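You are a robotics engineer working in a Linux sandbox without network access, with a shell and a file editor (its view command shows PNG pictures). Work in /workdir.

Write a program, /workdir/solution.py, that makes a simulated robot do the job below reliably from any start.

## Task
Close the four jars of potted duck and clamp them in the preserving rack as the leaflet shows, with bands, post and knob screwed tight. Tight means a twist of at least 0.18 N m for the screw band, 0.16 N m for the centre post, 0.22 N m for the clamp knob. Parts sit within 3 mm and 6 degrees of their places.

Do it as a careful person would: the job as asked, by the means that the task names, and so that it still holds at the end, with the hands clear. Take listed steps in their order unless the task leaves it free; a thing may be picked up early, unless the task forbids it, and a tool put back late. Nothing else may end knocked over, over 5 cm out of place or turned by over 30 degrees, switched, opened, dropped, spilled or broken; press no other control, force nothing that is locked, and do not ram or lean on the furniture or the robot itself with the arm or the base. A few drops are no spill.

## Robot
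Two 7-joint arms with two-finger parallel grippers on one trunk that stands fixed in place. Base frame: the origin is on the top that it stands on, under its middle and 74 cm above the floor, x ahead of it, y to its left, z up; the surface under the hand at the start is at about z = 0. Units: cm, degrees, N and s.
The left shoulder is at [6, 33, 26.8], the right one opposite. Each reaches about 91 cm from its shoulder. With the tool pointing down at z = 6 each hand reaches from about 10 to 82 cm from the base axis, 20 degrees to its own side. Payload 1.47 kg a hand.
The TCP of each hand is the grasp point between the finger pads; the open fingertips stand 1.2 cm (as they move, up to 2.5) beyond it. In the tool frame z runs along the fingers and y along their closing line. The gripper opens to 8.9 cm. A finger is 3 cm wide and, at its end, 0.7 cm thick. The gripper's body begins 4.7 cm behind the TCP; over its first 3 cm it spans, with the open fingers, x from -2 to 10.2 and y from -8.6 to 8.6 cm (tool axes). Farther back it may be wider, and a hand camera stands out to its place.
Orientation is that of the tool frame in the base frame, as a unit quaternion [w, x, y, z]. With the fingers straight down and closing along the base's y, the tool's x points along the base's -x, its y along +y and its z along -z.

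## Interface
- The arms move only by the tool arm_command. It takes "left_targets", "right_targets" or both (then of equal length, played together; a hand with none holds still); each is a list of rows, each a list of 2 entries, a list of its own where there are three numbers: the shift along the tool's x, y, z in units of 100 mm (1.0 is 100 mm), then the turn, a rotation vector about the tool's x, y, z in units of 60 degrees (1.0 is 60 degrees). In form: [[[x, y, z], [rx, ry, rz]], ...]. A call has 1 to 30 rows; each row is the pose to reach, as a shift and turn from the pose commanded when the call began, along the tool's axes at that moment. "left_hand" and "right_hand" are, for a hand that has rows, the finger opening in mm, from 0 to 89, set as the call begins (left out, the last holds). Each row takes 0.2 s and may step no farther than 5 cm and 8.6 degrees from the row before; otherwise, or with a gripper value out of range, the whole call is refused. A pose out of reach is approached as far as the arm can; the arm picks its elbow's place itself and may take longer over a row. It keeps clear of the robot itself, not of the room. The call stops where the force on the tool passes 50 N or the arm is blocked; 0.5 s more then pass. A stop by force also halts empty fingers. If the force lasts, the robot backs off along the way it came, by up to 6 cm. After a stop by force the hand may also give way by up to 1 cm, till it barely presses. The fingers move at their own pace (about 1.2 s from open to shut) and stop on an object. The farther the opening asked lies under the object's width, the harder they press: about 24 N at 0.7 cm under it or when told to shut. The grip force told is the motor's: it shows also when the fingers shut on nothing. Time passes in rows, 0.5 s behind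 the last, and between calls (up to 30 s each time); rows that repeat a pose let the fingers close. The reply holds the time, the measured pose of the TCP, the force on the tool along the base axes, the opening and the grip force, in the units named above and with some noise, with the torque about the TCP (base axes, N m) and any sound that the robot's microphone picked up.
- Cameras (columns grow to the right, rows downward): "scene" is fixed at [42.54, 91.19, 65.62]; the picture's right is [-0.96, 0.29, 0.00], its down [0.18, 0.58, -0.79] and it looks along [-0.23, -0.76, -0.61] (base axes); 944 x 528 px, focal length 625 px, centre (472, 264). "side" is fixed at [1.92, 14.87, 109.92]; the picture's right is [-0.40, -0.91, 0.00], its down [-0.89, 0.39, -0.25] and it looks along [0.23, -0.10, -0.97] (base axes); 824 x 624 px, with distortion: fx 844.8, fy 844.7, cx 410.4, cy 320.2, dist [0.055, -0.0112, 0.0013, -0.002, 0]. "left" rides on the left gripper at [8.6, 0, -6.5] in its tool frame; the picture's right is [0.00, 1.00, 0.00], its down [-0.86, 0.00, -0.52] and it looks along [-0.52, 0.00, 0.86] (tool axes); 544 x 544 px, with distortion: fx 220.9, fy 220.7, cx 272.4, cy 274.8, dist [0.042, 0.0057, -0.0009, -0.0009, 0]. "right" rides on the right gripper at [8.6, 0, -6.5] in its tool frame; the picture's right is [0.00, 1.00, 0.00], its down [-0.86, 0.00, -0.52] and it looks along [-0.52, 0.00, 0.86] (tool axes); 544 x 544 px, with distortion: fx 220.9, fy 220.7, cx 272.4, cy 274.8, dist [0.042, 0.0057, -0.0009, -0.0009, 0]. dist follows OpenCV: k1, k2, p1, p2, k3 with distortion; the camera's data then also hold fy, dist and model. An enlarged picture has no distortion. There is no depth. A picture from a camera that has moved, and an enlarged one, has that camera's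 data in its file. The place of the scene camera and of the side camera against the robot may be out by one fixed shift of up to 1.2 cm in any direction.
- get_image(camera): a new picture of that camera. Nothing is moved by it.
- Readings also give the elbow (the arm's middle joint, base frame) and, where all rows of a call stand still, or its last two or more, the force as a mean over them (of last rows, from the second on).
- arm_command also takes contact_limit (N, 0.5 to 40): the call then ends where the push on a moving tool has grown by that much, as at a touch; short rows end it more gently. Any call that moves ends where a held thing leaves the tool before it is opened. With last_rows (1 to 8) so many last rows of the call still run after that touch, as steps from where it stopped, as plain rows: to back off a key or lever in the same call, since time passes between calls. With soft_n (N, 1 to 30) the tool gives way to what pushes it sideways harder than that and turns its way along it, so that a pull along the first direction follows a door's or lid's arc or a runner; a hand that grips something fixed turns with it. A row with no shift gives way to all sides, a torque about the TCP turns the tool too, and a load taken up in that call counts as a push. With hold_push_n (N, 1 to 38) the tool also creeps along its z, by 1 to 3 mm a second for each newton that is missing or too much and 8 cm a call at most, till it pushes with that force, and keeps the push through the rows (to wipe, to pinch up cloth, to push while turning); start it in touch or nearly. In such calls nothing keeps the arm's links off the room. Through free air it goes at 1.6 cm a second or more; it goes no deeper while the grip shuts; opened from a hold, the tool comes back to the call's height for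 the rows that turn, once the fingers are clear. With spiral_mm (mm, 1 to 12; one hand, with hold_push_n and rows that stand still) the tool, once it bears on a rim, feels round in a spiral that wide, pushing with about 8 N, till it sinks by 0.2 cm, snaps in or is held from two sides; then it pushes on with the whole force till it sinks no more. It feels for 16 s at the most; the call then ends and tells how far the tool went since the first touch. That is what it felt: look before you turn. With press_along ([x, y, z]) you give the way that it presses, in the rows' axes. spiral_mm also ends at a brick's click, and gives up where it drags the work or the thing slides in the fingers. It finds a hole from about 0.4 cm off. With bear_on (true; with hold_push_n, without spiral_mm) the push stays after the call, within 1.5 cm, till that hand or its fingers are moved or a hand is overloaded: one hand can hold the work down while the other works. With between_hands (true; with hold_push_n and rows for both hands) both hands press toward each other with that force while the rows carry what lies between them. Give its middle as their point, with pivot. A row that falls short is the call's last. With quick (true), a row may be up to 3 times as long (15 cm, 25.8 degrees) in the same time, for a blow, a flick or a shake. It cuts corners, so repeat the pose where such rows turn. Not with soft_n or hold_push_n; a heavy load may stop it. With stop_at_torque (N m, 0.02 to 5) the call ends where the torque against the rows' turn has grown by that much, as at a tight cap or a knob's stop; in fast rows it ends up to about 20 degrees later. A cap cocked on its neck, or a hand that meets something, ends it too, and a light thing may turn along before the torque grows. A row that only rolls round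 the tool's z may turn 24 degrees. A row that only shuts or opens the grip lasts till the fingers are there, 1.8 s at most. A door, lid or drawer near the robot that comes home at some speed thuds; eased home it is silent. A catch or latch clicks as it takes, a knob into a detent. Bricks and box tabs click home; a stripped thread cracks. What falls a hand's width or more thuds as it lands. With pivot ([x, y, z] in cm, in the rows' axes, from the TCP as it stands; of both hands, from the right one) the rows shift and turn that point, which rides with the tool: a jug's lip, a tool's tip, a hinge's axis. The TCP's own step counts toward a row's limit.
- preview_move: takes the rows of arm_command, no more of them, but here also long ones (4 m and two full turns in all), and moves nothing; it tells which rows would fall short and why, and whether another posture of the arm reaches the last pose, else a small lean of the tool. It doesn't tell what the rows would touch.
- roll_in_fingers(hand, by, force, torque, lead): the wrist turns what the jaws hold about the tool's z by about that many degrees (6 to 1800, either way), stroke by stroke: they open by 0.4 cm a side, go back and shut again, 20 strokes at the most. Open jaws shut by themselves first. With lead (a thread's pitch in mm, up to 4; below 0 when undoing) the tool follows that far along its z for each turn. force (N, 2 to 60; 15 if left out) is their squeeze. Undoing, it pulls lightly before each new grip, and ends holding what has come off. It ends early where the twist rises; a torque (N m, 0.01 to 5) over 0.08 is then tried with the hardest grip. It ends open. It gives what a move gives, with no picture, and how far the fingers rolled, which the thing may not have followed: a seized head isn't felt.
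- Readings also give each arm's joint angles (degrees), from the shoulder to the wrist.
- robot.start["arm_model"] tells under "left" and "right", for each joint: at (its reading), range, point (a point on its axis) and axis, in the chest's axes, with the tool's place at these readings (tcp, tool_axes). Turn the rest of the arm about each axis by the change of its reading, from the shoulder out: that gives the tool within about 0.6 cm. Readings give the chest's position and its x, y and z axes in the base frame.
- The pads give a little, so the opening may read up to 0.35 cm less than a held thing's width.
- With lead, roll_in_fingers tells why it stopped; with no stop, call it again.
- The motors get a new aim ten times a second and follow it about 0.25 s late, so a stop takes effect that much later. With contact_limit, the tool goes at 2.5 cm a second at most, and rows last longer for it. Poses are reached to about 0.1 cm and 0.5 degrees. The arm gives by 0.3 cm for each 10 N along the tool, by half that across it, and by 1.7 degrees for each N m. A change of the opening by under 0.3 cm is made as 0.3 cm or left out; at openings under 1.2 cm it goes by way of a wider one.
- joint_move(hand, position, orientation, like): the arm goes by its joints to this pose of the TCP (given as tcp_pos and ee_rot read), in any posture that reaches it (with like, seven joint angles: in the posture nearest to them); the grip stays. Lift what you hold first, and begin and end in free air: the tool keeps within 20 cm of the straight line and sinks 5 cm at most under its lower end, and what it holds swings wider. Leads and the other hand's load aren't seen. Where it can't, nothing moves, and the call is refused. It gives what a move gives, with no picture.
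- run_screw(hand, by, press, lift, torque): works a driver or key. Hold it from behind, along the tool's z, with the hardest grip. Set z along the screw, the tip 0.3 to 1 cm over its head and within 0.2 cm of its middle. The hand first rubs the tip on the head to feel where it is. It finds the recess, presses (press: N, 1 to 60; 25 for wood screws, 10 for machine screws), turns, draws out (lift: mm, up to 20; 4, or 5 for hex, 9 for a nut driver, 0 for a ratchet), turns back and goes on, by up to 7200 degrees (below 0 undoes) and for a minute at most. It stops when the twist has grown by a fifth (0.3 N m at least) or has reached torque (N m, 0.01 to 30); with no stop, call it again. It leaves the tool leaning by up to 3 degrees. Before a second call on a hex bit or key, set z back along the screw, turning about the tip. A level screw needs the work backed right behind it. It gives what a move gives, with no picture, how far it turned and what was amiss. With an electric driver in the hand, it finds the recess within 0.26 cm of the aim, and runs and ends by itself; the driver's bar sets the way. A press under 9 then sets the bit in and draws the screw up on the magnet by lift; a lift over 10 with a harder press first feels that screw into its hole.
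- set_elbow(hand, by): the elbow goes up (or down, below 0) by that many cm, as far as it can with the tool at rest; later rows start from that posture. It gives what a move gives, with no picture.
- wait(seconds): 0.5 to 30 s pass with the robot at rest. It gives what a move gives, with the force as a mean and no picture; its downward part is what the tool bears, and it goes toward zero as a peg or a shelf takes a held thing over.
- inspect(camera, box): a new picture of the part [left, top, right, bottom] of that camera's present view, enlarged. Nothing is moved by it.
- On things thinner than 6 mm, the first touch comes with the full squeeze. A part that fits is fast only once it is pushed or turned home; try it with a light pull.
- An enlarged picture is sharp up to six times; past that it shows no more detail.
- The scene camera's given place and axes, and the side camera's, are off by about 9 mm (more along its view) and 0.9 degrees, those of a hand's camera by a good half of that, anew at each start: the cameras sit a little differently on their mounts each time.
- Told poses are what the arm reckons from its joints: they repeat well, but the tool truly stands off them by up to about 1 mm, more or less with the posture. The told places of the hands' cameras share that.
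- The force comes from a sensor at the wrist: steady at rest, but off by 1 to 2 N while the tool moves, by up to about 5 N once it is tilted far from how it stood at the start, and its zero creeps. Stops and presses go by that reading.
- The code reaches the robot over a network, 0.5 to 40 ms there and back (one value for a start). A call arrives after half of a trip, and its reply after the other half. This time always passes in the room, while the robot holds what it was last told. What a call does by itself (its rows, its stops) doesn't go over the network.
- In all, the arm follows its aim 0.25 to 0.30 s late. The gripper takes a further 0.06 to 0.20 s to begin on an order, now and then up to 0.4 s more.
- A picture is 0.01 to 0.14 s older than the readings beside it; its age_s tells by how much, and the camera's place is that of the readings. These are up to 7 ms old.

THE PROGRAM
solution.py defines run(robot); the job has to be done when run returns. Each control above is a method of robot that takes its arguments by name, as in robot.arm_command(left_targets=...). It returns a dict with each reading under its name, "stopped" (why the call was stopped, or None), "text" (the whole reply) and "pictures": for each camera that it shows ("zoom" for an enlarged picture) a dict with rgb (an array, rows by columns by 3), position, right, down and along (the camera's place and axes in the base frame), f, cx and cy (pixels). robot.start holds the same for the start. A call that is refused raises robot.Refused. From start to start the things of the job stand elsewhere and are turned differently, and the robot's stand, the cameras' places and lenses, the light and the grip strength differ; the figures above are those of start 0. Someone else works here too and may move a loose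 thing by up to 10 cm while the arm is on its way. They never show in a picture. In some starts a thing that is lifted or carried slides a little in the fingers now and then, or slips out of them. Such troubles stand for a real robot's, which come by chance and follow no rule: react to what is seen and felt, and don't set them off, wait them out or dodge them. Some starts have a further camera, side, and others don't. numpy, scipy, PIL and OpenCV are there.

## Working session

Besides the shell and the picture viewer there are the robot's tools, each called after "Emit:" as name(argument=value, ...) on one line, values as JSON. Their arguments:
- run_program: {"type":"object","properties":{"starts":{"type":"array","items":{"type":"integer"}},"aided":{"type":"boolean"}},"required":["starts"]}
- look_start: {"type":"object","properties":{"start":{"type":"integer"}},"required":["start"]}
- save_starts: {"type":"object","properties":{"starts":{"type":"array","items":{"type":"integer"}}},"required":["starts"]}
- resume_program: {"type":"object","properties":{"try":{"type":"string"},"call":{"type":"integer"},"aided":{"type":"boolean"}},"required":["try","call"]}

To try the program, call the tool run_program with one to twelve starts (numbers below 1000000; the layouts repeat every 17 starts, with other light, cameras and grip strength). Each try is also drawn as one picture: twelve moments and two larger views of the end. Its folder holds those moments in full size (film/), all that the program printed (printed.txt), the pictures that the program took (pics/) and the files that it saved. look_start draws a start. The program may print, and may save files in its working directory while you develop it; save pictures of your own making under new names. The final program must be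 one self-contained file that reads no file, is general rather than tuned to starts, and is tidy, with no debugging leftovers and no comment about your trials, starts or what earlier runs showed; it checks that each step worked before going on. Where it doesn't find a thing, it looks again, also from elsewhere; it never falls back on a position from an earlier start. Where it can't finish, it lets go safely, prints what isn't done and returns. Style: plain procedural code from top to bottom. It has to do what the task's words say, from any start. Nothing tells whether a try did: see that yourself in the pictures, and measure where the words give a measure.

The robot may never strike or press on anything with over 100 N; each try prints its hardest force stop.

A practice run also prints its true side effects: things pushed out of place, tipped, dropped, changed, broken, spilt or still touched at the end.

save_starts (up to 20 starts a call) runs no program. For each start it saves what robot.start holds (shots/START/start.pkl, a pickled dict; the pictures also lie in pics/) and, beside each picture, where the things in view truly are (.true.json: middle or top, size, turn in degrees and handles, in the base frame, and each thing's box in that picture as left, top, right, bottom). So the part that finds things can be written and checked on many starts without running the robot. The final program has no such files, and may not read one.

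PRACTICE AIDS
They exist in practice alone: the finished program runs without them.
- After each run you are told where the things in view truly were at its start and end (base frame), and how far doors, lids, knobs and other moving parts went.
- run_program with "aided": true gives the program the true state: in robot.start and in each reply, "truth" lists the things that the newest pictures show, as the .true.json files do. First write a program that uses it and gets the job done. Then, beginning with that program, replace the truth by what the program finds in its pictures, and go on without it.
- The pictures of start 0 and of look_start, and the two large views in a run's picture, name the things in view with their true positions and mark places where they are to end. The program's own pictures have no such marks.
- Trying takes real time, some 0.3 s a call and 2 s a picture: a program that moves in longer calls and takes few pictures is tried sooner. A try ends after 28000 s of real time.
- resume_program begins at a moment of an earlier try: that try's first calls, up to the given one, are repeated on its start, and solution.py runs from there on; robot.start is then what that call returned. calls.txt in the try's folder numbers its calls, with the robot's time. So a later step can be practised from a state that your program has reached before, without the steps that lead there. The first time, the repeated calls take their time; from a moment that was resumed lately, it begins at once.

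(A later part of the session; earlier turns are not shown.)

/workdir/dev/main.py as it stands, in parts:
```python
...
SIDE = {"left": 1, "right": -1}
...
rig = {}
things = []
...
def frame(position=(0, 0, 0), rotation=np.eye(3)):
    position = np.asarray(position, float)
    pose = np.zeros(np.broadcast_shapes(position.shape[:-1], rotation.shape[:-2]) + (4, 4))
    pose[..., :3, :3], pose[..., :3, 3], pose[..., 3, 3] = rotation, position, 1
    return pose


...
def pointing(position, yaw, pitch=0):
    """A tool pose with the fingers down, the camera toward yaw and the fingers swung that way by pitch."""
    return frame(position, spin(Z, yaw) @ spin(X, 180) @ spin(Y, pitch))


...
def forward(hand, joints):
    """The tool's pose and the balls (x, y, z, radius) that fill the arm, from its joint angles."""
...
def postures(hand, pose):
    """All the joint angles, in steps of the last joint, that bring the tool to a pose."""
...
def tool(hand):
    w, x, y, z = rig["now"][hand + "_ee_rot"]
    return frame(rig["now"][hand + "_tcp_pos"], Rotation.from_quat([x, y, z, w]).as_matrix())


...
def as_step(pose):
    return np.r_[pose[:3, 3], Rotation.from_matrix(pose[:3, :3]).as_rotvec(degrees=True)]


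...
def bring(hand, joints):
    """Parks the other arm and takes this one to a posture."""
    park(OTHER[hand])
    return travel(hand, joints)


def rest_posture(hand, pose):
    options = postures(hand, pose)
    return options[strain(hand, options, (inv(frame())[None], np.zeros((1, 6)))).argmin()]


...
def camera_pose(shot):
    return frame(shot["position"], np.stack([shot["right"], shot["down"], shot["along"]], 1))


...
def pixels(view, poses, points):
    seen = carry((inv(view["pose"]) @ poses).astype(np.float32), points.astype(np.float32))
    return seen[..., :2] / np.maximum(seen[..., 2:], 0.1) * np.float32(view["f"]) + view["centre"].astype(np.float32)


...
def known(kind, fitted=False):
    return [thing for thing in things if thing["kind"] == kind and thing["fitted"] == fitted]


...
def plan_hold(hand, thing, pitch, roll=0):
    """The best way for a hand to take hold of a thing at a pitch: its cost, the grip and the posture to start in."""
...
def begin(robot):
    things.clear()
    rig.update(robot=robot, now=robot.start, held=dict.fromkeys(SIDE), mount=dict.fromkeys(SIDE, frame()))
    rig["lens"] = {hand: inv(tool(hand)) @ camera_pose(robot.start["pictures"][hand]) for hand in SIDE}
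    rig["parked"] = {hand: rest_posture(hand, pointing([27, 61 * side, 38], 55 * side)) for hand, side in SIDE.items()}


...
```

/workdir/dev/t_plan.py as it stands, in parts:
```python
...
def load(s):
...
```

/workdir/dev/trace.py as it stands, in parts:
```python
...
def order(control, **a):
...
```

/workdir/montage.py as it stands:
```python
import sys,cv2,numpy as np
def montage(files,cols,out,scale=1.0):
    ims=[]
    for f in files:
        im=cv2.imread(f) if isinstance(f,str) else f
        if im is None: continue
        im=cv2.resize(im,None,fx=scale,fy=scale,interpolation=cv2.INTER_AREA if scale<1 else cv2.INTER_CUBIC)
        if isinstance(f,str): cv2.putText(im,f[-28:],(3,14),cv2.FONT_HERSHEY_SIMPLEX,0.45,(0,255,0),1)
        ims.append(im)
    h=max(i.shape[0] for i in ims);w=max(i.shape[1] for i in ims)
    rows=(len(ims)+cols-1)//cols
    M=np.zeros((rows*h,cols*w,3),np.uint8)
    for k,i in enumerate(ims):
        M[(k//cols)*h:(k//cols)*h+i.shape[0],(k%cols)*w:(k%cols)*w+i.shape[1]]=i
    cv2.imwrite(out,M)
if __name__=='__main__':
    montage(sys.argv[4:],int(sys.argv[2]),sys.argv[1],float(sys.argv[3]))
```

```bash
cd /workdir && cat > dev/t_near.py <<'EOF'
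import sys; sys.path.insert(0,'dev')
from t_plan import *
for park in ((27,61,38,55),(24,78,40,68)):
  print('park',park)
  for s,xy in ((0,(1.3,-19.5)),(1,(6.6,-18.8)),(12,(1.1,18.1)),(12,(10.8,3.6)),(13,(2.8,-9.8)),(16,(9,-19.6)),(5,(6.4,-13.7))):
    rack=load(s)
    rig["parked"] = {hand: rest_posture(hand, pointing([park[0], park[1] * side, park[2]], park[3] * side)) for hand, side in SIDE.items()}
    t=min(known('lid'),key=lambda t:norm(t['pose'][:2,3]-xy))
    print(s,xy,rig['parked']['left'].round(),[ (h[0],p,round(float(plan_hold(h,t,p)[0]),1)) for h in SIDE for p in (0,10,-10,20,-20,30,-30) if plan_hold(h,t,p)[0]<40],flush=True)
EOF
OMP_NUM_THREADS=1 python3 dev/t_near.py; grep -n "" runs/013_start0/calls.txt | tail -32 | cut -c1-150
```

```text
park (27, 61, 38, 55)
0 (1.3, -19.5) [-53. -24.  -0. 115.  -0.  89.   2.] [('l', 10, 9.0), ('l', -10, 9.4), ('l', 20, 8.8), ('l', -20, 8.8), ('l', 30, 9.9), ('l', -30, 9.9), ('r', 0, 14.0), ('r', 10, 14.9), ('r', -10, 14.9), ('r', 20, 11.3), ('r', -20, 10.8), ('r', 30, 10.6), ('r', -30, 8.7)]
1 (6.6, -18.8) [-53. -24.  -0. 115.  -0.  89.   2.] [('l', 10, 5.4), ('l', -10, 5.4), ('l', 20, 6.4), ('l', -20, 6.4), ('l', 30, 8.6), ('l', -30, 8.6), ('r', 0, 14.1), ('r', 10, 14.5), ('r', -10, 14.5), ('r', 20, 11.3), ('r', -20, 10.8), ('r', 30, 10.6), ('r', -30, 8.3)]
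12 (1.1, 18.1) [-53. -24.  -0. 115.  -0.  89.   2.] [('l', 0, 12.8), ('l', 10, 13.9), ('l', -10, 12.6), ('l', 20, 10.0), ('l', -20, 9.9), ('l', 30, 10.2), ('l', -30, 8.4), ('r', 10, 8.7), ('r', -10, 8.8), ('r', 20, 8.7), ('r', -20, 8.7), ('r', 30, 9.8), ('r', -30, 9.8)]
12 (10.8, 3.6) [-53. -24.  -0. 115.  -0.  89.   2.] [('l', 10, 7.0), ('l', -10, 10.1), ('l', 20, 6.6), ('l', -20, 6.1), ('l', 30, 10.0), ('l', -30, 8.2), ('r', 10, 7.5), ('r', -10, 8.9), ('r', 20, 6.8), ('r', -20, 5.8), ('r', 30, 10.2), ('r', -30, 7.7)]
13 (2.8, -9.8) [-53. -24.  -0. 115.  -0.  89.   2.] [('l', 0, 9.4), ('l', 10, 10.3), ('l', -10, 7.9), ('l', 20, 8.3), ('l', -20, 8.2), ('l', 30, 8.7), ('l', -30, 8.7), ('r', 0, 7.6), ('r', 10, 13.6), ('r', -10, 12.2), ('r', 20, 13.8), ('r', -20, 13.7), ('r', 30, 13.6), ('r', -30, 13.6)]
16 (9, -19.6) [-53. -24.  -0. 115.  -0.  89.   2.] [('l', 0, 7.1), ('l', 10, 4.3), ('l', -10, 4.2), ('l', 20, 6.1), ('l', -20, 6.1), ('l', 30, 8.5), ('l', -30, 8.5), ('r', 0, 14.9), ('r', 10, 14.8), ('r', -10, 14.6), ('r', 20, 12.2), ('r', -20, 11.2), ('r', 30, 10.9), ('r', -30, 8.3)]
5 (6.4, -13.7) [-53. -24.  -0. 115.  -0.  89.   2.] [('l', 0, 5.4), ('l', 10, 5.7), ('l', -10, 5.7), ('l', 20, 6.1), ('l', -20, 6.1), ('l', 30, 8.3), ('l', -30, 8.3), ('r', 0, 12.4), ('r', 10, 8.5), ('r', -10, 8.9), ('r', 20, 7.5), ('r', -20, 6.3), ('r', 30, 9.0), ('r', -30, 8.5)]
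park (24, 78, 40, 68)
0 (1.3, -19.5) [-83.   3.  16.  85.  -1.  92.   0.] [('l', 0, 7.0), ('l', 10, 7.1), ('l', -10, 8.1), ('l', 20, 8.7), ('l', -20, 8.7), ('l', 30, 9.8), ('l', -30, 9.8), ('r', 0, 14.0), ('r', 10, 14.9), ('r', -10, 14.9), ('r', 20, 11.3), ('r', -20, 10.8), ('r', 30, 10.6), ('r', -30, 8.7)]
1 (6.6, -18.8) [-83.   3.  16.  85.  -1.  92.   0.] [('l', 0, 6.4), ('l', 10, 5.3), ('l', -10, 5.3), ('l', 20, 6.4), ('l', -20, 6.4), ('l', 30, 8.6), ('l', -30, 8.6), ('r', 0, 14.1), ('r', 10, 14.5), ('r', -10, 14.5), ('r', 20, 11.3), ('r', -20, 10.8), ('r', 30, 10.6), ('r', -30, 8.3)]
12 (1.1, 18.1) [-83.   3.  16.  85.  -1.  92.   0.] [('l', 0, 12.8), ('l', 10, 13.9), ('l', -10, 12.6), ('l', 20, 10.0), ('l', -20, 9.9), ('l', 30, 10.2), ('l', -30, 8.4), ('r', 0, 6.0), ('r', 10, 7.1), ('r', -10, 7.1), ('r', 20, 8.6), ('r', -20, 8.6), ('r', 30, 9.7), ('r', -30, 9.7)]
12 (10.8, 3.6) [-83.   3.  16.  85.  -1.  92.   0.] [('l', 10, 7.0), ('l', -10, 10.1), ('l', 20, 6.6), ('l', -20, 6.1), ('l', 30, 10.0), ('l', -30, 8.2), ('r', 10, 7.5), ('r', -10, 8.9), ('r', 20, 6.8), ('r', -20, 5.8), ('r', 30, 10.2), ('r', -30, 7.7)]
13 (2.8, -9.8) [-83.   3.  16.  85.  -1.  92.   0.] [('l', 0, 9.4), ('l', 10, 10.3), ('l', -10, 7.8), ('l', 20, 8.3), ('l', -20, 8.2), ('l', 30, 8.7), ('l', -30, 8.7), ('r', 0, 7.6), ('r', 10, 13.6), ('r', -10, 12.2), ('r', 20, 13.8), ('r', -20, 13.7), ('r', 30, 13.6), ('r', -30, 13.6)]
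16 (9, -19.6) [-83.   3.  16.  85.  -1.  92.   0.] [('l', 0, 5.6), ('l', 10, 4.3), ('l', -10, 4.2), ('l', 20, 6.1), ('l', -20, 6.1), ('l', 30, 8.5), ('l', -30, 8.5), ('r', 0, 14.9), ('r', 10, 14.8), ('r', -10, 14.6), ('r', 20, 12.2), ('r', -20, 11.2), ('r', 30, 10.9), ('r', -30, 8.3)]
5 (6.4, -13.7) [-83.   3.  16.  85.  -1.  92.   0.] [('l', 0, 5.3), ('l', 10, 5.6), ('l', -10, 5.6), ('l', 20, 6.1), ('l', -20, 6.1), ('l', 30, 8.3), ('l', -30, 8.3), ('r', 0, 12.4), ('r', 10, 8.5), ('r', -10, 8.9), ('r', 20, 7.5), ('r', -20, 6.3), ('r', 30, 9.0), ('r', -30, 8.5)]
291:291 669.9 s inspect
292:292 681.9 s arm_command
293:293 684.0 s joint_move
294:294 686.4 s joint_move
295:295 688.6 s joint_move
296:296 690.8 s joint_move
297:297 692.1 s arm_command
298:298 692.2 s inspect
299:299 700.0 s arm_command
300:300 700.0 s inspect
301:301 701.5 s arm_command
302:302 703.5 s arm_command
303:303 705.4 s arm_command
304:304 706.8 s arm_command
305:305 708.4 s arm_command
306:306 708.4 s inspect
307:307 713.8 s joint_move
308:308 713.8 s inspect
309:309 714.3 s inspect
310:310 719.2 s arm_command
311:311 719.2 s inspect
312:312 720.8 s arm_command
313:313 721.6 s arm_command
314:314 725.0 s arm_command
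315:315 725.9 s arm_command
316:316 727.1 s arm_command
317:317 727.1 s inspect
318:318 736.8 s arm_command
319:319 738.9 s joint_move
320:320 795.4 s joint_move
321:321 842.7 s joint_move
322:322 844.6 s joint_move
```

View /workdir/runs/013_start0/film.png

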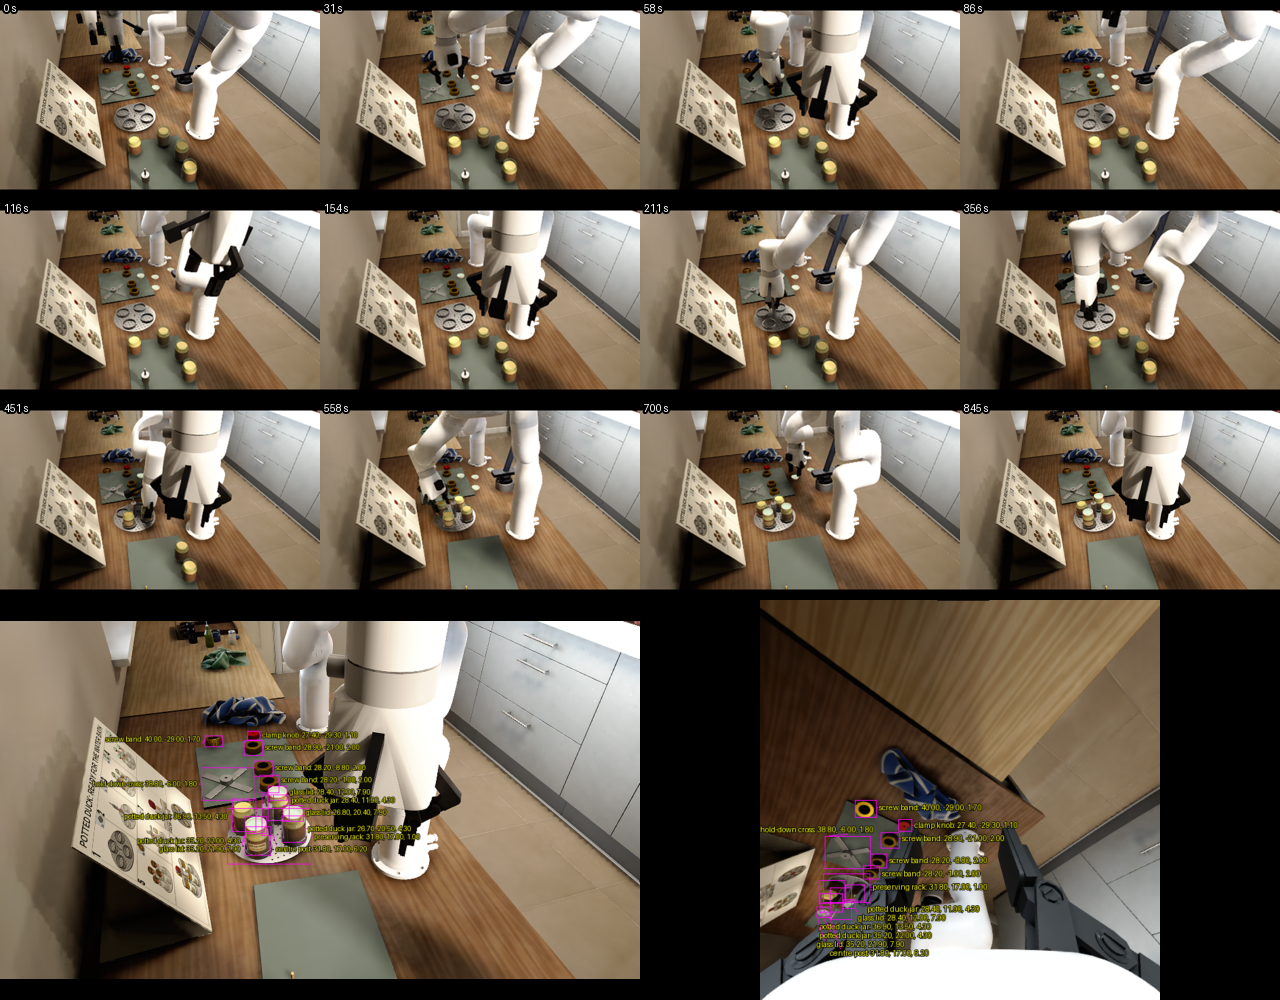

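```bash
cd /workdir && cat > dev/x1.py <<'EOF'

def jm(hand, q):
    pose = forward(hand, q)[0]
    x, y, z, w = Rotation.from_matrix(pose[:3, :3]).as_quat().tolist()
    try: order("joint_move", hand=hand, position=pose[:3, 3].tolist(), orientation=[w, x, y, z], like=np.array(q).tolist()); return True
    except rig['robot'].Refused: return False
def preview(hand, goal):
    st = as_step(inv(tool(hand)) @ goal)
    rows = [[(k * st[:3] / 10).tolist(), (k * st[3:] / 60).tolist()] for k in np.linspace(0, 1, 11)[1:]]
    print('   PREVIEW', goal[:3, 3], rig['robot'].preview_move(**{hand + '_targets': rows})['text'][:500])
def run(robot):
    things.clear()
    rig.update(robot=robot, now=robot.start, held=dict.fromkeys(SIDE), mount=dict.fromkeys(SIDE, frame()))
    rig["parked"] = {hand: rest_posture(hand, pointing([27, 61 * side, 38], 55 * side)) for hand, side in SIDE.items()}
    lid = dict(kind='lid', pose=frame([1.3, -19.5, 0]), trouble=0, fitted=False); things.append(lid)
    mid = rig['now']['left_joint angles']
    opts = postures('right', pointing([27, -61, 38], -55))
    opts = opts[(opts[:, 5] > 10) & (np.abs(opts[:, 2]) < 100)]
    el = forward('right', opts)[1][:, 0, :3]
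    for name, q in (('now', rig['parked']['right']), ('swivel', opts[norm(el - (-8, -40, 52), axis=1).argmin()]), ('far', rest_posture('right', pointing([28, -74, 36], -62)))):
        print(name, q.round(), forward('right', q)[1][0])
        jm('right', q); rig['parked']['right'] = q
        for pitch in (0, 10, 20, 30):
            c, grip, j = plan_hold('left', lid, pitch)
            print(' pitch', pitch, c)
            if grip is None: continue
            if jm('left', j): preview('left', lid['pose'] @ grip); jm('left', mid)
            else: preview('left', forward('left', j)[0])
    park('left')
    for pitch in (0, -20, -30):
        c, grip, j = plan_hold('right', lid, pitch); print(' right pitch', pitch, c)
        if grip is not None and jm('right', j): preview('right', lid['pose'] @ grip); park('right')
    print('-' * 3000)
EOF
cat dev/main.py dev/trace.py dev/x1.py > solution.py
```

```text
(no output)
```

Emit:
resume_program(try="013_start0", call=319)

```text
start 0: the program ran to its end; ended at 788 s after 39 calls; force stops 0; side effects: none; picture: runs/014_start0/film.png
truly, at the start (base frame, cm): preserving rack middle [31.8, 17.0, 1.0], turned -80.0 degrees; potted duck jar middle [19.6, 44.8, 4.5], turned -24.0 degrees; glass lid middle [15.9, -2.9, 0.8], turned -113.0 degrees; potted duck jar middle [23.8, 35.9, 4.5], turned 32.0 degrees; glass lid middle [1.3, -19.5, 0.7], turned 138.0 degrees; potted duck jar middle [35.7, 37.2, 4.5], turned 81.0 degrees; glass lid middle [21.2, -16.6, 1.6], turned -90.0 degrees; potted duck jar middle [20.3, 53.6, 4.5], turned 46.0 degrees; glass lid middle [13.0, -14.0, 0.7], turned 157.0 degrees; hold-down cross middle [38.8, -6.0, 1.8], turned -90.0 degrees; screw band middle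 [28.2, -1.0, 2.0], turned 90.0 degrees; screw band middle [28.2, -8.8, 2.0], turned 90.0 degrees; screw band middle [28.9, -21.0, 2.0], turned -159.0 degrees; screw band middle [40.0, -29.0, 1.7], turned -127.0 degrees; centre post middle [35.4, 53.7, 6.4], turned 84.0 degrees; clamp knob middle [27.4, -29.3, 1.1], turned -120.0 degrees
truly, at the end (base frame, cm): preserving rack middle [31.8, 17.0, 1.0], turned -79.0 degrees; potted duck jar middle [36.9, 13.5, 4.3], turned -119.0 degrees; glass lid middle [26.8, 20.4, 7.9], turned 180.0 degrees; potted duck jar middle [26.7, 20.5, 4.3], turned -62.0 degrees; glass lid middle [1.3, -19.5, 0.7], turned 138.0 degrees; potted duck jar middle [35.2, 22.0, 4.3], turned 167.0 degrees; glass lid middle [35.2, 21.9, 7.9], turned 178.0 degrees; potted duck jar middle [28.4, 11.9, 4.3], turned -138.0 degrees; glass lid middle [28.4, 12.0, 7.9], turned 36.0 degrees; hold-down cross middle [38.8, -6.0, 1.8], turned -90.0 degrees; screw band middle [28.2, -1.0, 2.0], turned 90.0 degrees; screw band middle [28.2, -8.8, 2.0], turned 90.0 degrees; screw band middle [28.9, -21.0, 2.0], turned -159.0 degrees; screw band middle [40.0, -29.0, 1.7], turned -127.0 degrees; centre post middle [31.8, 17.0, 6.2], turned -97.0 degrees; clamp knob middle [27.4, -29.3, 1.1], turned -120.0 degrees
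------------------------------------------------------------------------------------------------------------------------------------------------------------------------------------------------------------------------------------------------------------------------------------------------------------------------------------------------------------------------------------------------------------------------------------------------------------------------------------------------------------------------------------------------------------------------------------------------------------------------------------------------------------------------------------------------------------------------------------------------------------------------------------------------------------------------------------------------------------------------------------------------------------------------------------------------------------------------------------------------------------------------------------------------------------------------------------------------------------------------------------------------------------------------------------------------------------------------------------------------------------------------------------------------------------------------------------------------------------------------------------------------------------------------------------------------------------------------------------------------------------------------------------------------------------------------------------------------------------------------------------------------------------------------------------------------------------------------------------------------------------------------------------------------------------------------------------------------------------------------------------------------------------------------------------------------------------------------------------------------------------------------------------------------------------------------------------------------------------------------------------------------------------------------------------------------------------------------------------------------------------------------------------------------------------------------------------------------------------------------------------------------------------------------------------------------------------------------------------------------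---------------------------------------------------------------------------------------------------
```

```bash
cd /workdir && cut -c1-330 runs/014_start0/printed.txt | grep -v "^---" | sed "s/'orientation': \[[^]]*\], //"
```

```text
now [-51. -24.  -1. 115.  -1.  89.   2.] [  1.49 -27.62  55.73   7.  ]
[ 740] joint r  [27.07, -61.03, 37.99] q [-49, -24, -3, 115, -1, 89, 3] gap 5.71 F [0.3, -0.2, -0.2] Tz -0.01   
 pitch 0 inf
 pitch 10 9.117358344864023
[ 740] REFUSED joint_move {'hand': 'left', 'position': [1.7, -18.9, 22.0], 'like': [16.1, 27.3, 86.3, 115.0, -29.0, 56.3, -5.5]} it found no way there; nothing moved
   PREVIEW [  1.66 -18.88  22.  ] left hand would fall short: row 5, 6, 7, 8, 9, 10 (row 5: the arm would meet the other arm; short by 1.0 cm and 5.0 degrees; no clear posture reaches the last pose from here; it does with the tool turned by [-7.0, -13.0, 3.0] degrees about the base axes)
 pitch 20 9.00799828305107
[ 740] REFUSED joint_move {'hand': 'left', 'position': [2.5, -18.8, 22.0], 'like': [9.0, 24.7, 85.8, 118.4, -10.3, 48.9, -52.0]} it found no way there; nothing moved
   PREVIEW [  2.52 -18.79  22.  ] left hand would fall short: row 5, 6, 7, 8, 9, 10 (row 5: the arm would meet the other arm; short by 1.5 cm and 10.0 degrees; no clear posture reaches the last pose from here; it does with the tool turned by [-12.0, -7.0, 5.0] degrees about the base axes)
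 pitch 30 10.13107348796744
[ 740] REFUSED joint_move {'hand': 'left', 'position': [-0.8, -19.5, 22.0], 'like': [154.1, 27.9, -55.0, 98.2, -7.2, 71.3, 104.0]} it found no way there; nothing moved
   PREVIEW [ -0.77 -19.5   22.  ] left hand would fall short: row 9, 10 (row 9: the arm would meet the other arm; short by 2.4 cm and 3.0 degrees; no clear posture reaches the last pose from here; it does with the tool turned by [0.0, -15.0, 0.0] degrees about the base axes)
swivel [ 14. -40. -44. 113. -26.  97.  30.] [ -8.36 -40.34  51.82   7.  ]
[ 743] joint r  [27.02, -61.05, 38.01] q [13, -39, -43, 113, -26, 96, 28] gap 5.71 F [0.3, -0.1, -0.1] Tz 0.0   
 pitch 0 7.138653375927964
[ 743] REFUSED joint_move {'hand': 'left', 'position': [1.3, -19.5, 22.0], 'like': [30.2, 40.9, 84.1, 101.7, -41.9, 77.3, -86.5]} it found no way there; nothing moved
   PREVIEW [  1.3 -19.5  22. ] left hand would fall short: row 7, 8, 9, 10 (row 7: the arm would meet the other arm; short by 1.1 cm and 8.0 degrees; no clear posture reaches the last pose from here)
 pitch 10 7.270288457341307
[ 743] REFUSED joint_move {'hand': 'left', 'position': [1.8, -19.0, 22.0], 'like': [17.3, 29.0, 84.9, 113.3, -27.6, 58.0, -22.0]} it found no way there; nothing moved
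   PREVIEW [  1.81 -18.99  22.  ] left hand would fall short: row 6, 7, 8, 9, 10 (row 6: the arm would meet the other arm; short by 0.6 cm and 4.0 degrees; no clear posture reaches the last pose from here)
 pitch 20 8.842685944764158
[ 743] REFUSED joint_move {'hand': 'left', 'position': [2.5, -18.8, 22.0], 'like': [9.0, 24.7, 85.8, 118.4, -10.3, 48.9, -52.0]} it found no way there; nothing moved
   PREVIEW [  2.52 -18.79  22.  ] left hand would fall short: row 7, 8, 9, 10 (row 7: the arm would meet the other arm; short by 1.8 cm and 12.0 degrees; no clear posture reaches the last pose from here)
 pitch 30 9.98336341297349
[ 743] REFUSED joint_move {'hand': 'left', 'position': [-0.7, -20.0, 22.0], 'like': [141.0, 31.6, -43.5, 87.0, -6.0, 82.2, 116.0]} it found no way there; nothing moved
   PREVIEW [ -0.7  -20.03  22.  ] left hand would fall short: row 5, 6, 7, 8, 9, 10 (row 5: the arm would meet the other arm; short by 0.7 cm and 1.0 degrees; no clear posture reaches the last pose from here)
far [-84.  -2.  21.  98.   1.  84.  -0.] [  8.3  -36.41  56.28   7.  ]
[ 746] joint r  [28.05, -74.03, 36.03] q [-78, -2, 16, 98, 1, 84, 0] gap 5.71 F [0.3, -0.2, 0.1] Tz 0.0   
 pitch 0 7.226607094091397
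[ 750] joint l  [1.27, -19.49, 21.98] q [32, 32, 77, 103, -33, 72, -92] gap 5.71 F [0.3, 0.7, -0.4] Tz -0.01   
   PREVIEW [  1.3  -19.5    3.08] every row is in reach
[ 754] joint l  [15.23, -3.38, 25.0] q [35, -15, 43, 124, -2, 77, 58] gap 5.71 F [-0.2, 0.4, -0.5] Tz -0.03   
 pitch 10 7.270288457341307
[ 756] joint l  [1.74, -18.98, 22.01] q [18, 28, 84, 113, -26, 58, -23] gap 5.71 F [0.2, 0.7, -0.1] Tz 0.0   
   PREVIEW [  1.56 -19.24   3.05] every row is in reach
[ 759] joint l  [15.21, -3.4, 24.97] q [35, -15, 43, 124, -2, 77, 58] gap 5.71 F [0.4, 0.4, -0.3] Tz -0.01   
 pitch 20 8.842685944764158
[ 762] joint l  [2.47, -18.82, 22.03] q [9, 25, 86, 118, -10, 49, -52] gap 5.71 F [0.4, 0.8, -0.3] Tz 0.02   
   PREVIEW [  1.92 -19.14   2.96] every row is in reach
[ 765] joint l  [15.22, -3.36, 25.02] q [36, -14, 43, 124, -3, 77, 59] gap 5.71 F [-0.3, 0.4, -0.2] Tz -0.03   
 pitch 30 9.91876778976296
[ 765] REFUSED joint_move {'hand': 'left', 'position': [-0.7, -20.0, 22.0], 'like': [141.0, 31.6, -43.5, 87.0, -6.0, 82.2, 116.0]} it found no way there; nothing moved
   PREVIEW [ -0.7  -20.03  22.  ] every row is in reach
[ 767] joint l  [21.08, 28.84, 34.5] q [2, -61, 12, 140, 2, 104, 26] gap 5.71 F [-0.2, 0.6, 0.0] Tz -0.02   
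[ 769] joint l  [26.98, 61.12, 37.94] q [-51, -23, -2, 115, -1, 89, 2] gap 5.71 F [-0.2, 0.9, -0.5] Tz -0.01   
 right pitch 0 14.113745972201134
[ 769] REFUSED joint_move {'hand': 'right', 'position': [1.3, -19.5, 22.0], 'like': [56.4, -44.3, 27.5, 151.1, -160.1, -70.9, 100.0]} it found no way there; nothing moved
 right pitch -20 10.910738686631506
[ 773] joint r  [0.65, -18.29, 22.02] q [56, -68, 42, 153, 23, 103, -48] gap 5.71 F [0.4, 0.3, 0.7] Tz -0.03   
   PREVIEW [  0.94 -18.88   2.96] every row is in reach
[ 775] joint r  [22.34, -46.21, 31.99] q [-23, -53, -3, 142, -11, 93, -61] gap 5.71 F [0.1, 0.1, -0.1] Tz -0.01   
[ 777] joint r  [28.05, -74.12, 35.99] q [-81, -2, 18, 98, 1, 84, 0] gap 5.71 F [0.3, -0.3, -0.2] Tz -0.01   
 right pitch -30 8.758083176400188
[ 782] joint r  [-0.13, -18.05, 22.01] q [115, -37, 7, 150, -4, 96, -16] gap 5.71 F [0.6, 0.2, 0.5] Tz -0.04   
   PREVIEW [  0.56 -18.76   2.8 ] every row is in reach
[ 785] joint r  [22.0, -46.09, 32.01] q [3, -55, -13, 142, -24, 101, -43] gap 5.71 F [0.3, 0.1, 0.1] Tz -0.01   
[ 788] joint r  [28.02, -74.09, 35.93] q [-80, -2, 18, 97, 1, 85, 0] gap 5.71 F [0.2, -0.3, -0.4] Tz 0.0   
```

```bash
cd /workdir && python3 montage.py v/m.png 4 0.36 $(for s in 0 1 2 3 4 5 6 7 8 9 10 11 12 13 14 15; do echo shots/$s/pics/000_scene.png; done); ls runs/013_start0/pics | head -30
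```

```text
000_left.json
000_left.png
000_right.json
000_right.png
000_scene.json
000_scene.png
000_side.json
000_side.png
004_zoom.json
004_zoom.png
005_zoom.json
005_zoom.png
006_zoom.json
006_zoom.png
007_zoom.json
007_zoom.png
008_zoom.json
008_zoom.png
009_zoom.json
009_zoom.png
010_zoom.json
010_zoom.png
013_zoom.json
013_zoom.png
017_zoom.json
017_zoom.png
019_zoom.json
019_zoom.png
023_zoom.json
023_zoom.png
```

View /workdir/v/m.png

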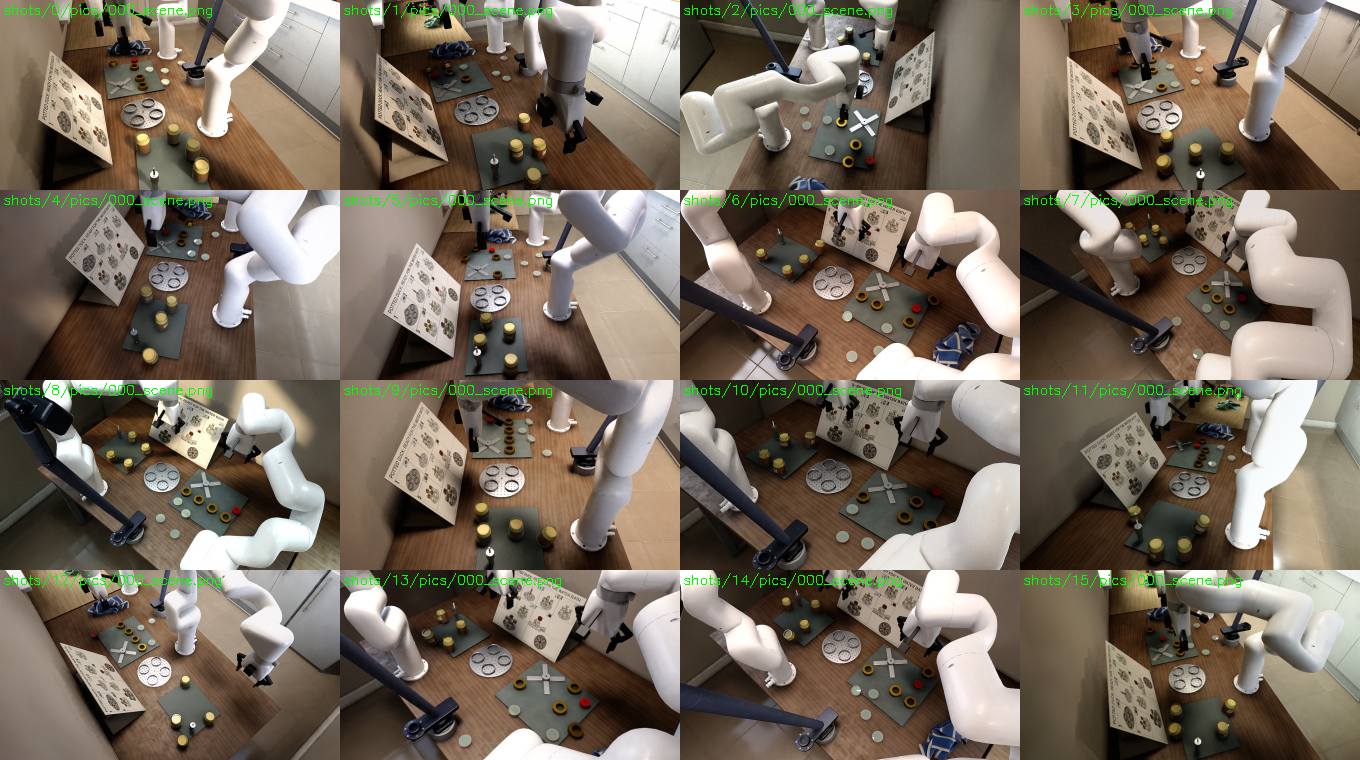

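```bash
cd /workdir && cat > dev/x1.py <<'EOF'

def run(robot):
    begin(robot)
    ims = []
    for hand, side in SIDE.items():
        bring(hand, rest_posture(hand, pointing([26, 48 * side, 42], 90 * side, 75)))
        p = robot.get_image(camera=hand)['pictures'][hand]
        im = (255 * (p['rgb'][:, :, ::-1] / 255.) ** 0.7).astype(np.uint8).copy()
        view = dict(pose=camera_pose(p), f=p['f'], centre=np.array([p['cx'], p['cy']]))
        for y in (60, 70, 80, 90, 100):
            u = pixels(view, frame(), np.array([[28, y * side, 0.]]))[0]
            cv2.circle(im, (int(u[0]), int(u[1])), 2, (0, 255, 0), -1); cv2.putText(im, str(y), (int(u[0]) + 4, int(u[1])), 0, .35, (0, 255, 0))
        ims.append(im)
    cv2.imwrite('sides.png', np.hstack(ims))
    print('-' * 3000)
EOF
cat dev/main.py dev/trace.py dev/x1.py > solution.py
```

```text
(no output)
```

Emit:
run_program(starts=[9,12], aided=true)

```text
start 9: the program ran to its end; ended at 14 s after 6 calls; force stops 0; side effects: none; picture: runs/015_start9/film.png
truly, at the start (base frame, cm): preserving rack middle [36.7, 6.4, 1.0], turned -92.0 degrees; potted duck jar middle [21.2, 35.4, 4.2], turned 10.0 degrees; glass lid middle [22.3, -20.1, 1.4], turned 108.0 degrees; potted duck jar middle [31.6, 32.6, 4.5], turned 5.0 degrees; glass lid middle [15.3, -9.7, 0.7], turned -18.0 degrees; potted duck jar middle [42.4, 34.4, 4.5], turned -32.0 degrees; glass lid middle [26.2, -26.6, 1.6], turned -90.0 degrees; potted duck jar middle [43.7, 25.6, 4.5], turned -117.0 degrees; glass lid middle [22.1, -35.2, 1.3], turned 171.0 degrees; hold-down cross middle [43.8, -16.0, 1.8], turned -90.0 degrees; screw band middle [33.2, -11.0, 2.0], turned 90.0 degrees; screw band middle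 [33.2, -18.8, 2.0], turned 90.0 degrees; screw band middle [33.2, -26.6, 2.0], turned 90.0 degrees; screw band middle [33.2, -34.4, 2.0], turned 90.0 degrees; centre post middle [39.8, 43.0, 6.4], turned 90.0 degrees; clamp knob middle [43.3, -35.5, 2.0], turned 161.0 degrees
truly, at the end (base frame, cm): preserving rack middle [36.7, 6.4, 1.0], turned -92.0 degrees; potted duck jar middle [21.2, 35.4, 4.2], turned 10.0 degrees; glass lid middle [22.3, -20.1, 1.4], turned 108.0 degrees; potted duck jar middle [31.6, 32.6, 4.5], turned 5.0 degrees; glass lid middle [15.3, -9.7, 0.7], turned -18.0 degrees; potted duck jar middle [42.4, 34.4, 4.5], turned -32.0 degrees; glass lid middle [26.2, -26.6, 1.6], turned -90.0 degrees; potted duck jar middle [43.7, 25.6, 4.5], turned -117.0 degrees; glass lid middle [22.1, -35.2, 1.3], turned 171.0 degrees; hold-down cross middle [43.8, -16.0, 1.8], turned -90.0 degrees; screw band middle [33.2, -11.0, 2.0], turned 90.0 degrees; screw band middle [33.2, -18.8, 2.0], turned 90.0 degrees; screw band middle [33.2, -26.6, 2.0], turned 90.0 degrees; screw band middle [33.2, -34.4, 2.0], turned 90.0 degrees; centre post middle [39.8, 43.0, 6.4], turned 90.0 degrees; clamp knob middle [43.3, -35.5, 2.0], turned 161.0 degrees
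------------------------------------------------------------------------------------------------------------------------------------------------------------------------------------------------------------------------------------------------------------------------------------------------------------------------------------------------------------------------------------------------------------------------------------------------------------------------------------------------------------------------------------------------------------------------------------------------------------------------------------------------------------------------------------------------------------------------------------------------------------------------------------------------------------------------------------------------------------------------------------------------------------------------------------------------------------------------------------------------------------------------------------------------------------------------------------------------------------------------------------------------------------------------------------------------------------------------------------------------------------------------------------------------------------------------------------------------------------------------------------------------------------------------------------------------------------------------------------------------------------------------------------------------------------------------------------------------------------------------------------------------------------------------------------------------------------------------------------------------------------------------------------------------------------------------------------------------------------------------------------------------------------------------------------------------------------------------------------------------------------------------------------------------------------------------------------------------------------------------------------------------------------------------------------------------------------------------------------------------------------------------------------------------------------------------------------------------------------------------------------------------------------------------------------------------------------------------------------------------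---------------------------------------------------------------------------------------------------

start 12: the program ran to its end; ended at 12 s after 7 calls; force stops 0; side effects: none; picture: runs/015_start12/film.png
truly, at the start (base frame, cm): preserving rack middle [31.0, 36.0, 1.0], turned -89.0 degrees; potted duck jar middle [38.9, 66.3, 4.5], turned -150.0 degrees; glass lid middle [21.2, 19.0, 1.6], turned -90.0 degrees; potted duck jar middle [25.3, 74.7, 4.5], turned -65.0 degrees; glass lid middle [20.1, 4.9, 1.6], turned 37.0 degrees; potted duck jar middle [41.9, 75.1, 4.1], turned -42.0 degrees; glass lid middle [1.1, 18.1, 0.7], turned 156.0 degrees; potted duck jar middle [22.2, 52.7, 4.5], turned 160.0 degrees; glass lid middle [10.8, 3.6, 0.7], turned 2.0 degrees; hold-down cross middle [38.8, 14.0, 1.8], turned -90.0 degrees; screw band middle [28.2, 19.0, 2.0], turned 90.0 degrees; screw band middle [28.2, 11.2, 2.0], turned 90.0 degrees; screw band middle [28.2, 3.4, 2.0], turned 90.0 degrees; screw band middle [29.7, -4.3, 2.0], turned 35.0 degrees; centre post middle [34.8, 73.0, 6.4], turned 90.0 degrees; clamp knob middle [46.8, -7.6, 1.1], turned -14.0 degrees
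truly, at the end (base frame, cm): preserving rack middle [31.0, 36.0, 1.0], turned -89.0 degrees; potted duck jar middle [38.9, 66.3, 4.5], turned -150.0 degrees; glass lid middle [21.2, 19.0, 1.6], turned -90.0 degrees; potted duck jar middle [25.3, 74.7, 4.5], turned -65.0 degrees; glass lid middle [20.1, 4.9, 1.6], turned 37.0 degrees; potted duck jar middle [41.9, 75.1, 4.1], turned -42.0 degrees; glass lid middle [1.1, 18.1, 0.7], turned 156.0 degrees; potted duck jar middle [22.2, 52.7, 4.5], turned 160.0 degrees; glass lid middle [10.8, 3.6, 0.7], turned 2.0 degrees; hold-down cross middle [38.8, 14.0, 1.8], turned -90.0 degrees; screw band middle [28.2, 19.0, 2.0], turned 90.0 degrees; screw band middle [28.2, 11.2, 2.0], turned 90.0 degrees; screw band middle [28.2, 3.4, 2.0], turned 90.0 degrees; screw band middle [29.7, -4.3, 2.0], turned 35.0 degrees; centre post middle [34.8, 73.0, 6.4], turned 90.0 degrees; clamp knob middle [46.8, -7.6, 1.1], turned -14.0 degrees
-------------------------------------------------------------------------------------------------------------------------------------------------------------------------------------------------------------------------------------------------------------------------------------------------------------------------------------------------------------------------------------------------------------------------------------------------------------------------------------------------------------------------------------------------------------------------------------------------------------------------------------------------------------------------------------------------------------------------------------------------------------------------------------------------------------------------------------------------------------------------------------------------------------------------------------------------------------------------------------------------------------------------------------------------------------------------------------------------------------------------------------------------------------------------------------------------------------------------------------------------------------------------------------------------------------------------------------------------------------------------------------------------------------------------------------------------------------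--------------------------------------------------------------------------------------------------------------------------------------------------------------------------------------------------------------------------------------------------------------------------------------------------------------------------------------------------------------------------------------------------------------------------------------------------------------------------------------------------------------------------------------------------------------------------------------------------------------------------------------------------------------------------------------------------------------------------------------------------------------------------------------------------------------------------------------------------------------------------------------------------------------------------------------------------------------------------------------------------------------------------------------------------------------------------------------------------------------------------------------
```

```bash
cd /workdir && python3 montage.py v/m.png 1 1.0 runs/015_start9/sides.png runs/015_start12/sides.png
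```

```text
(no output)
```

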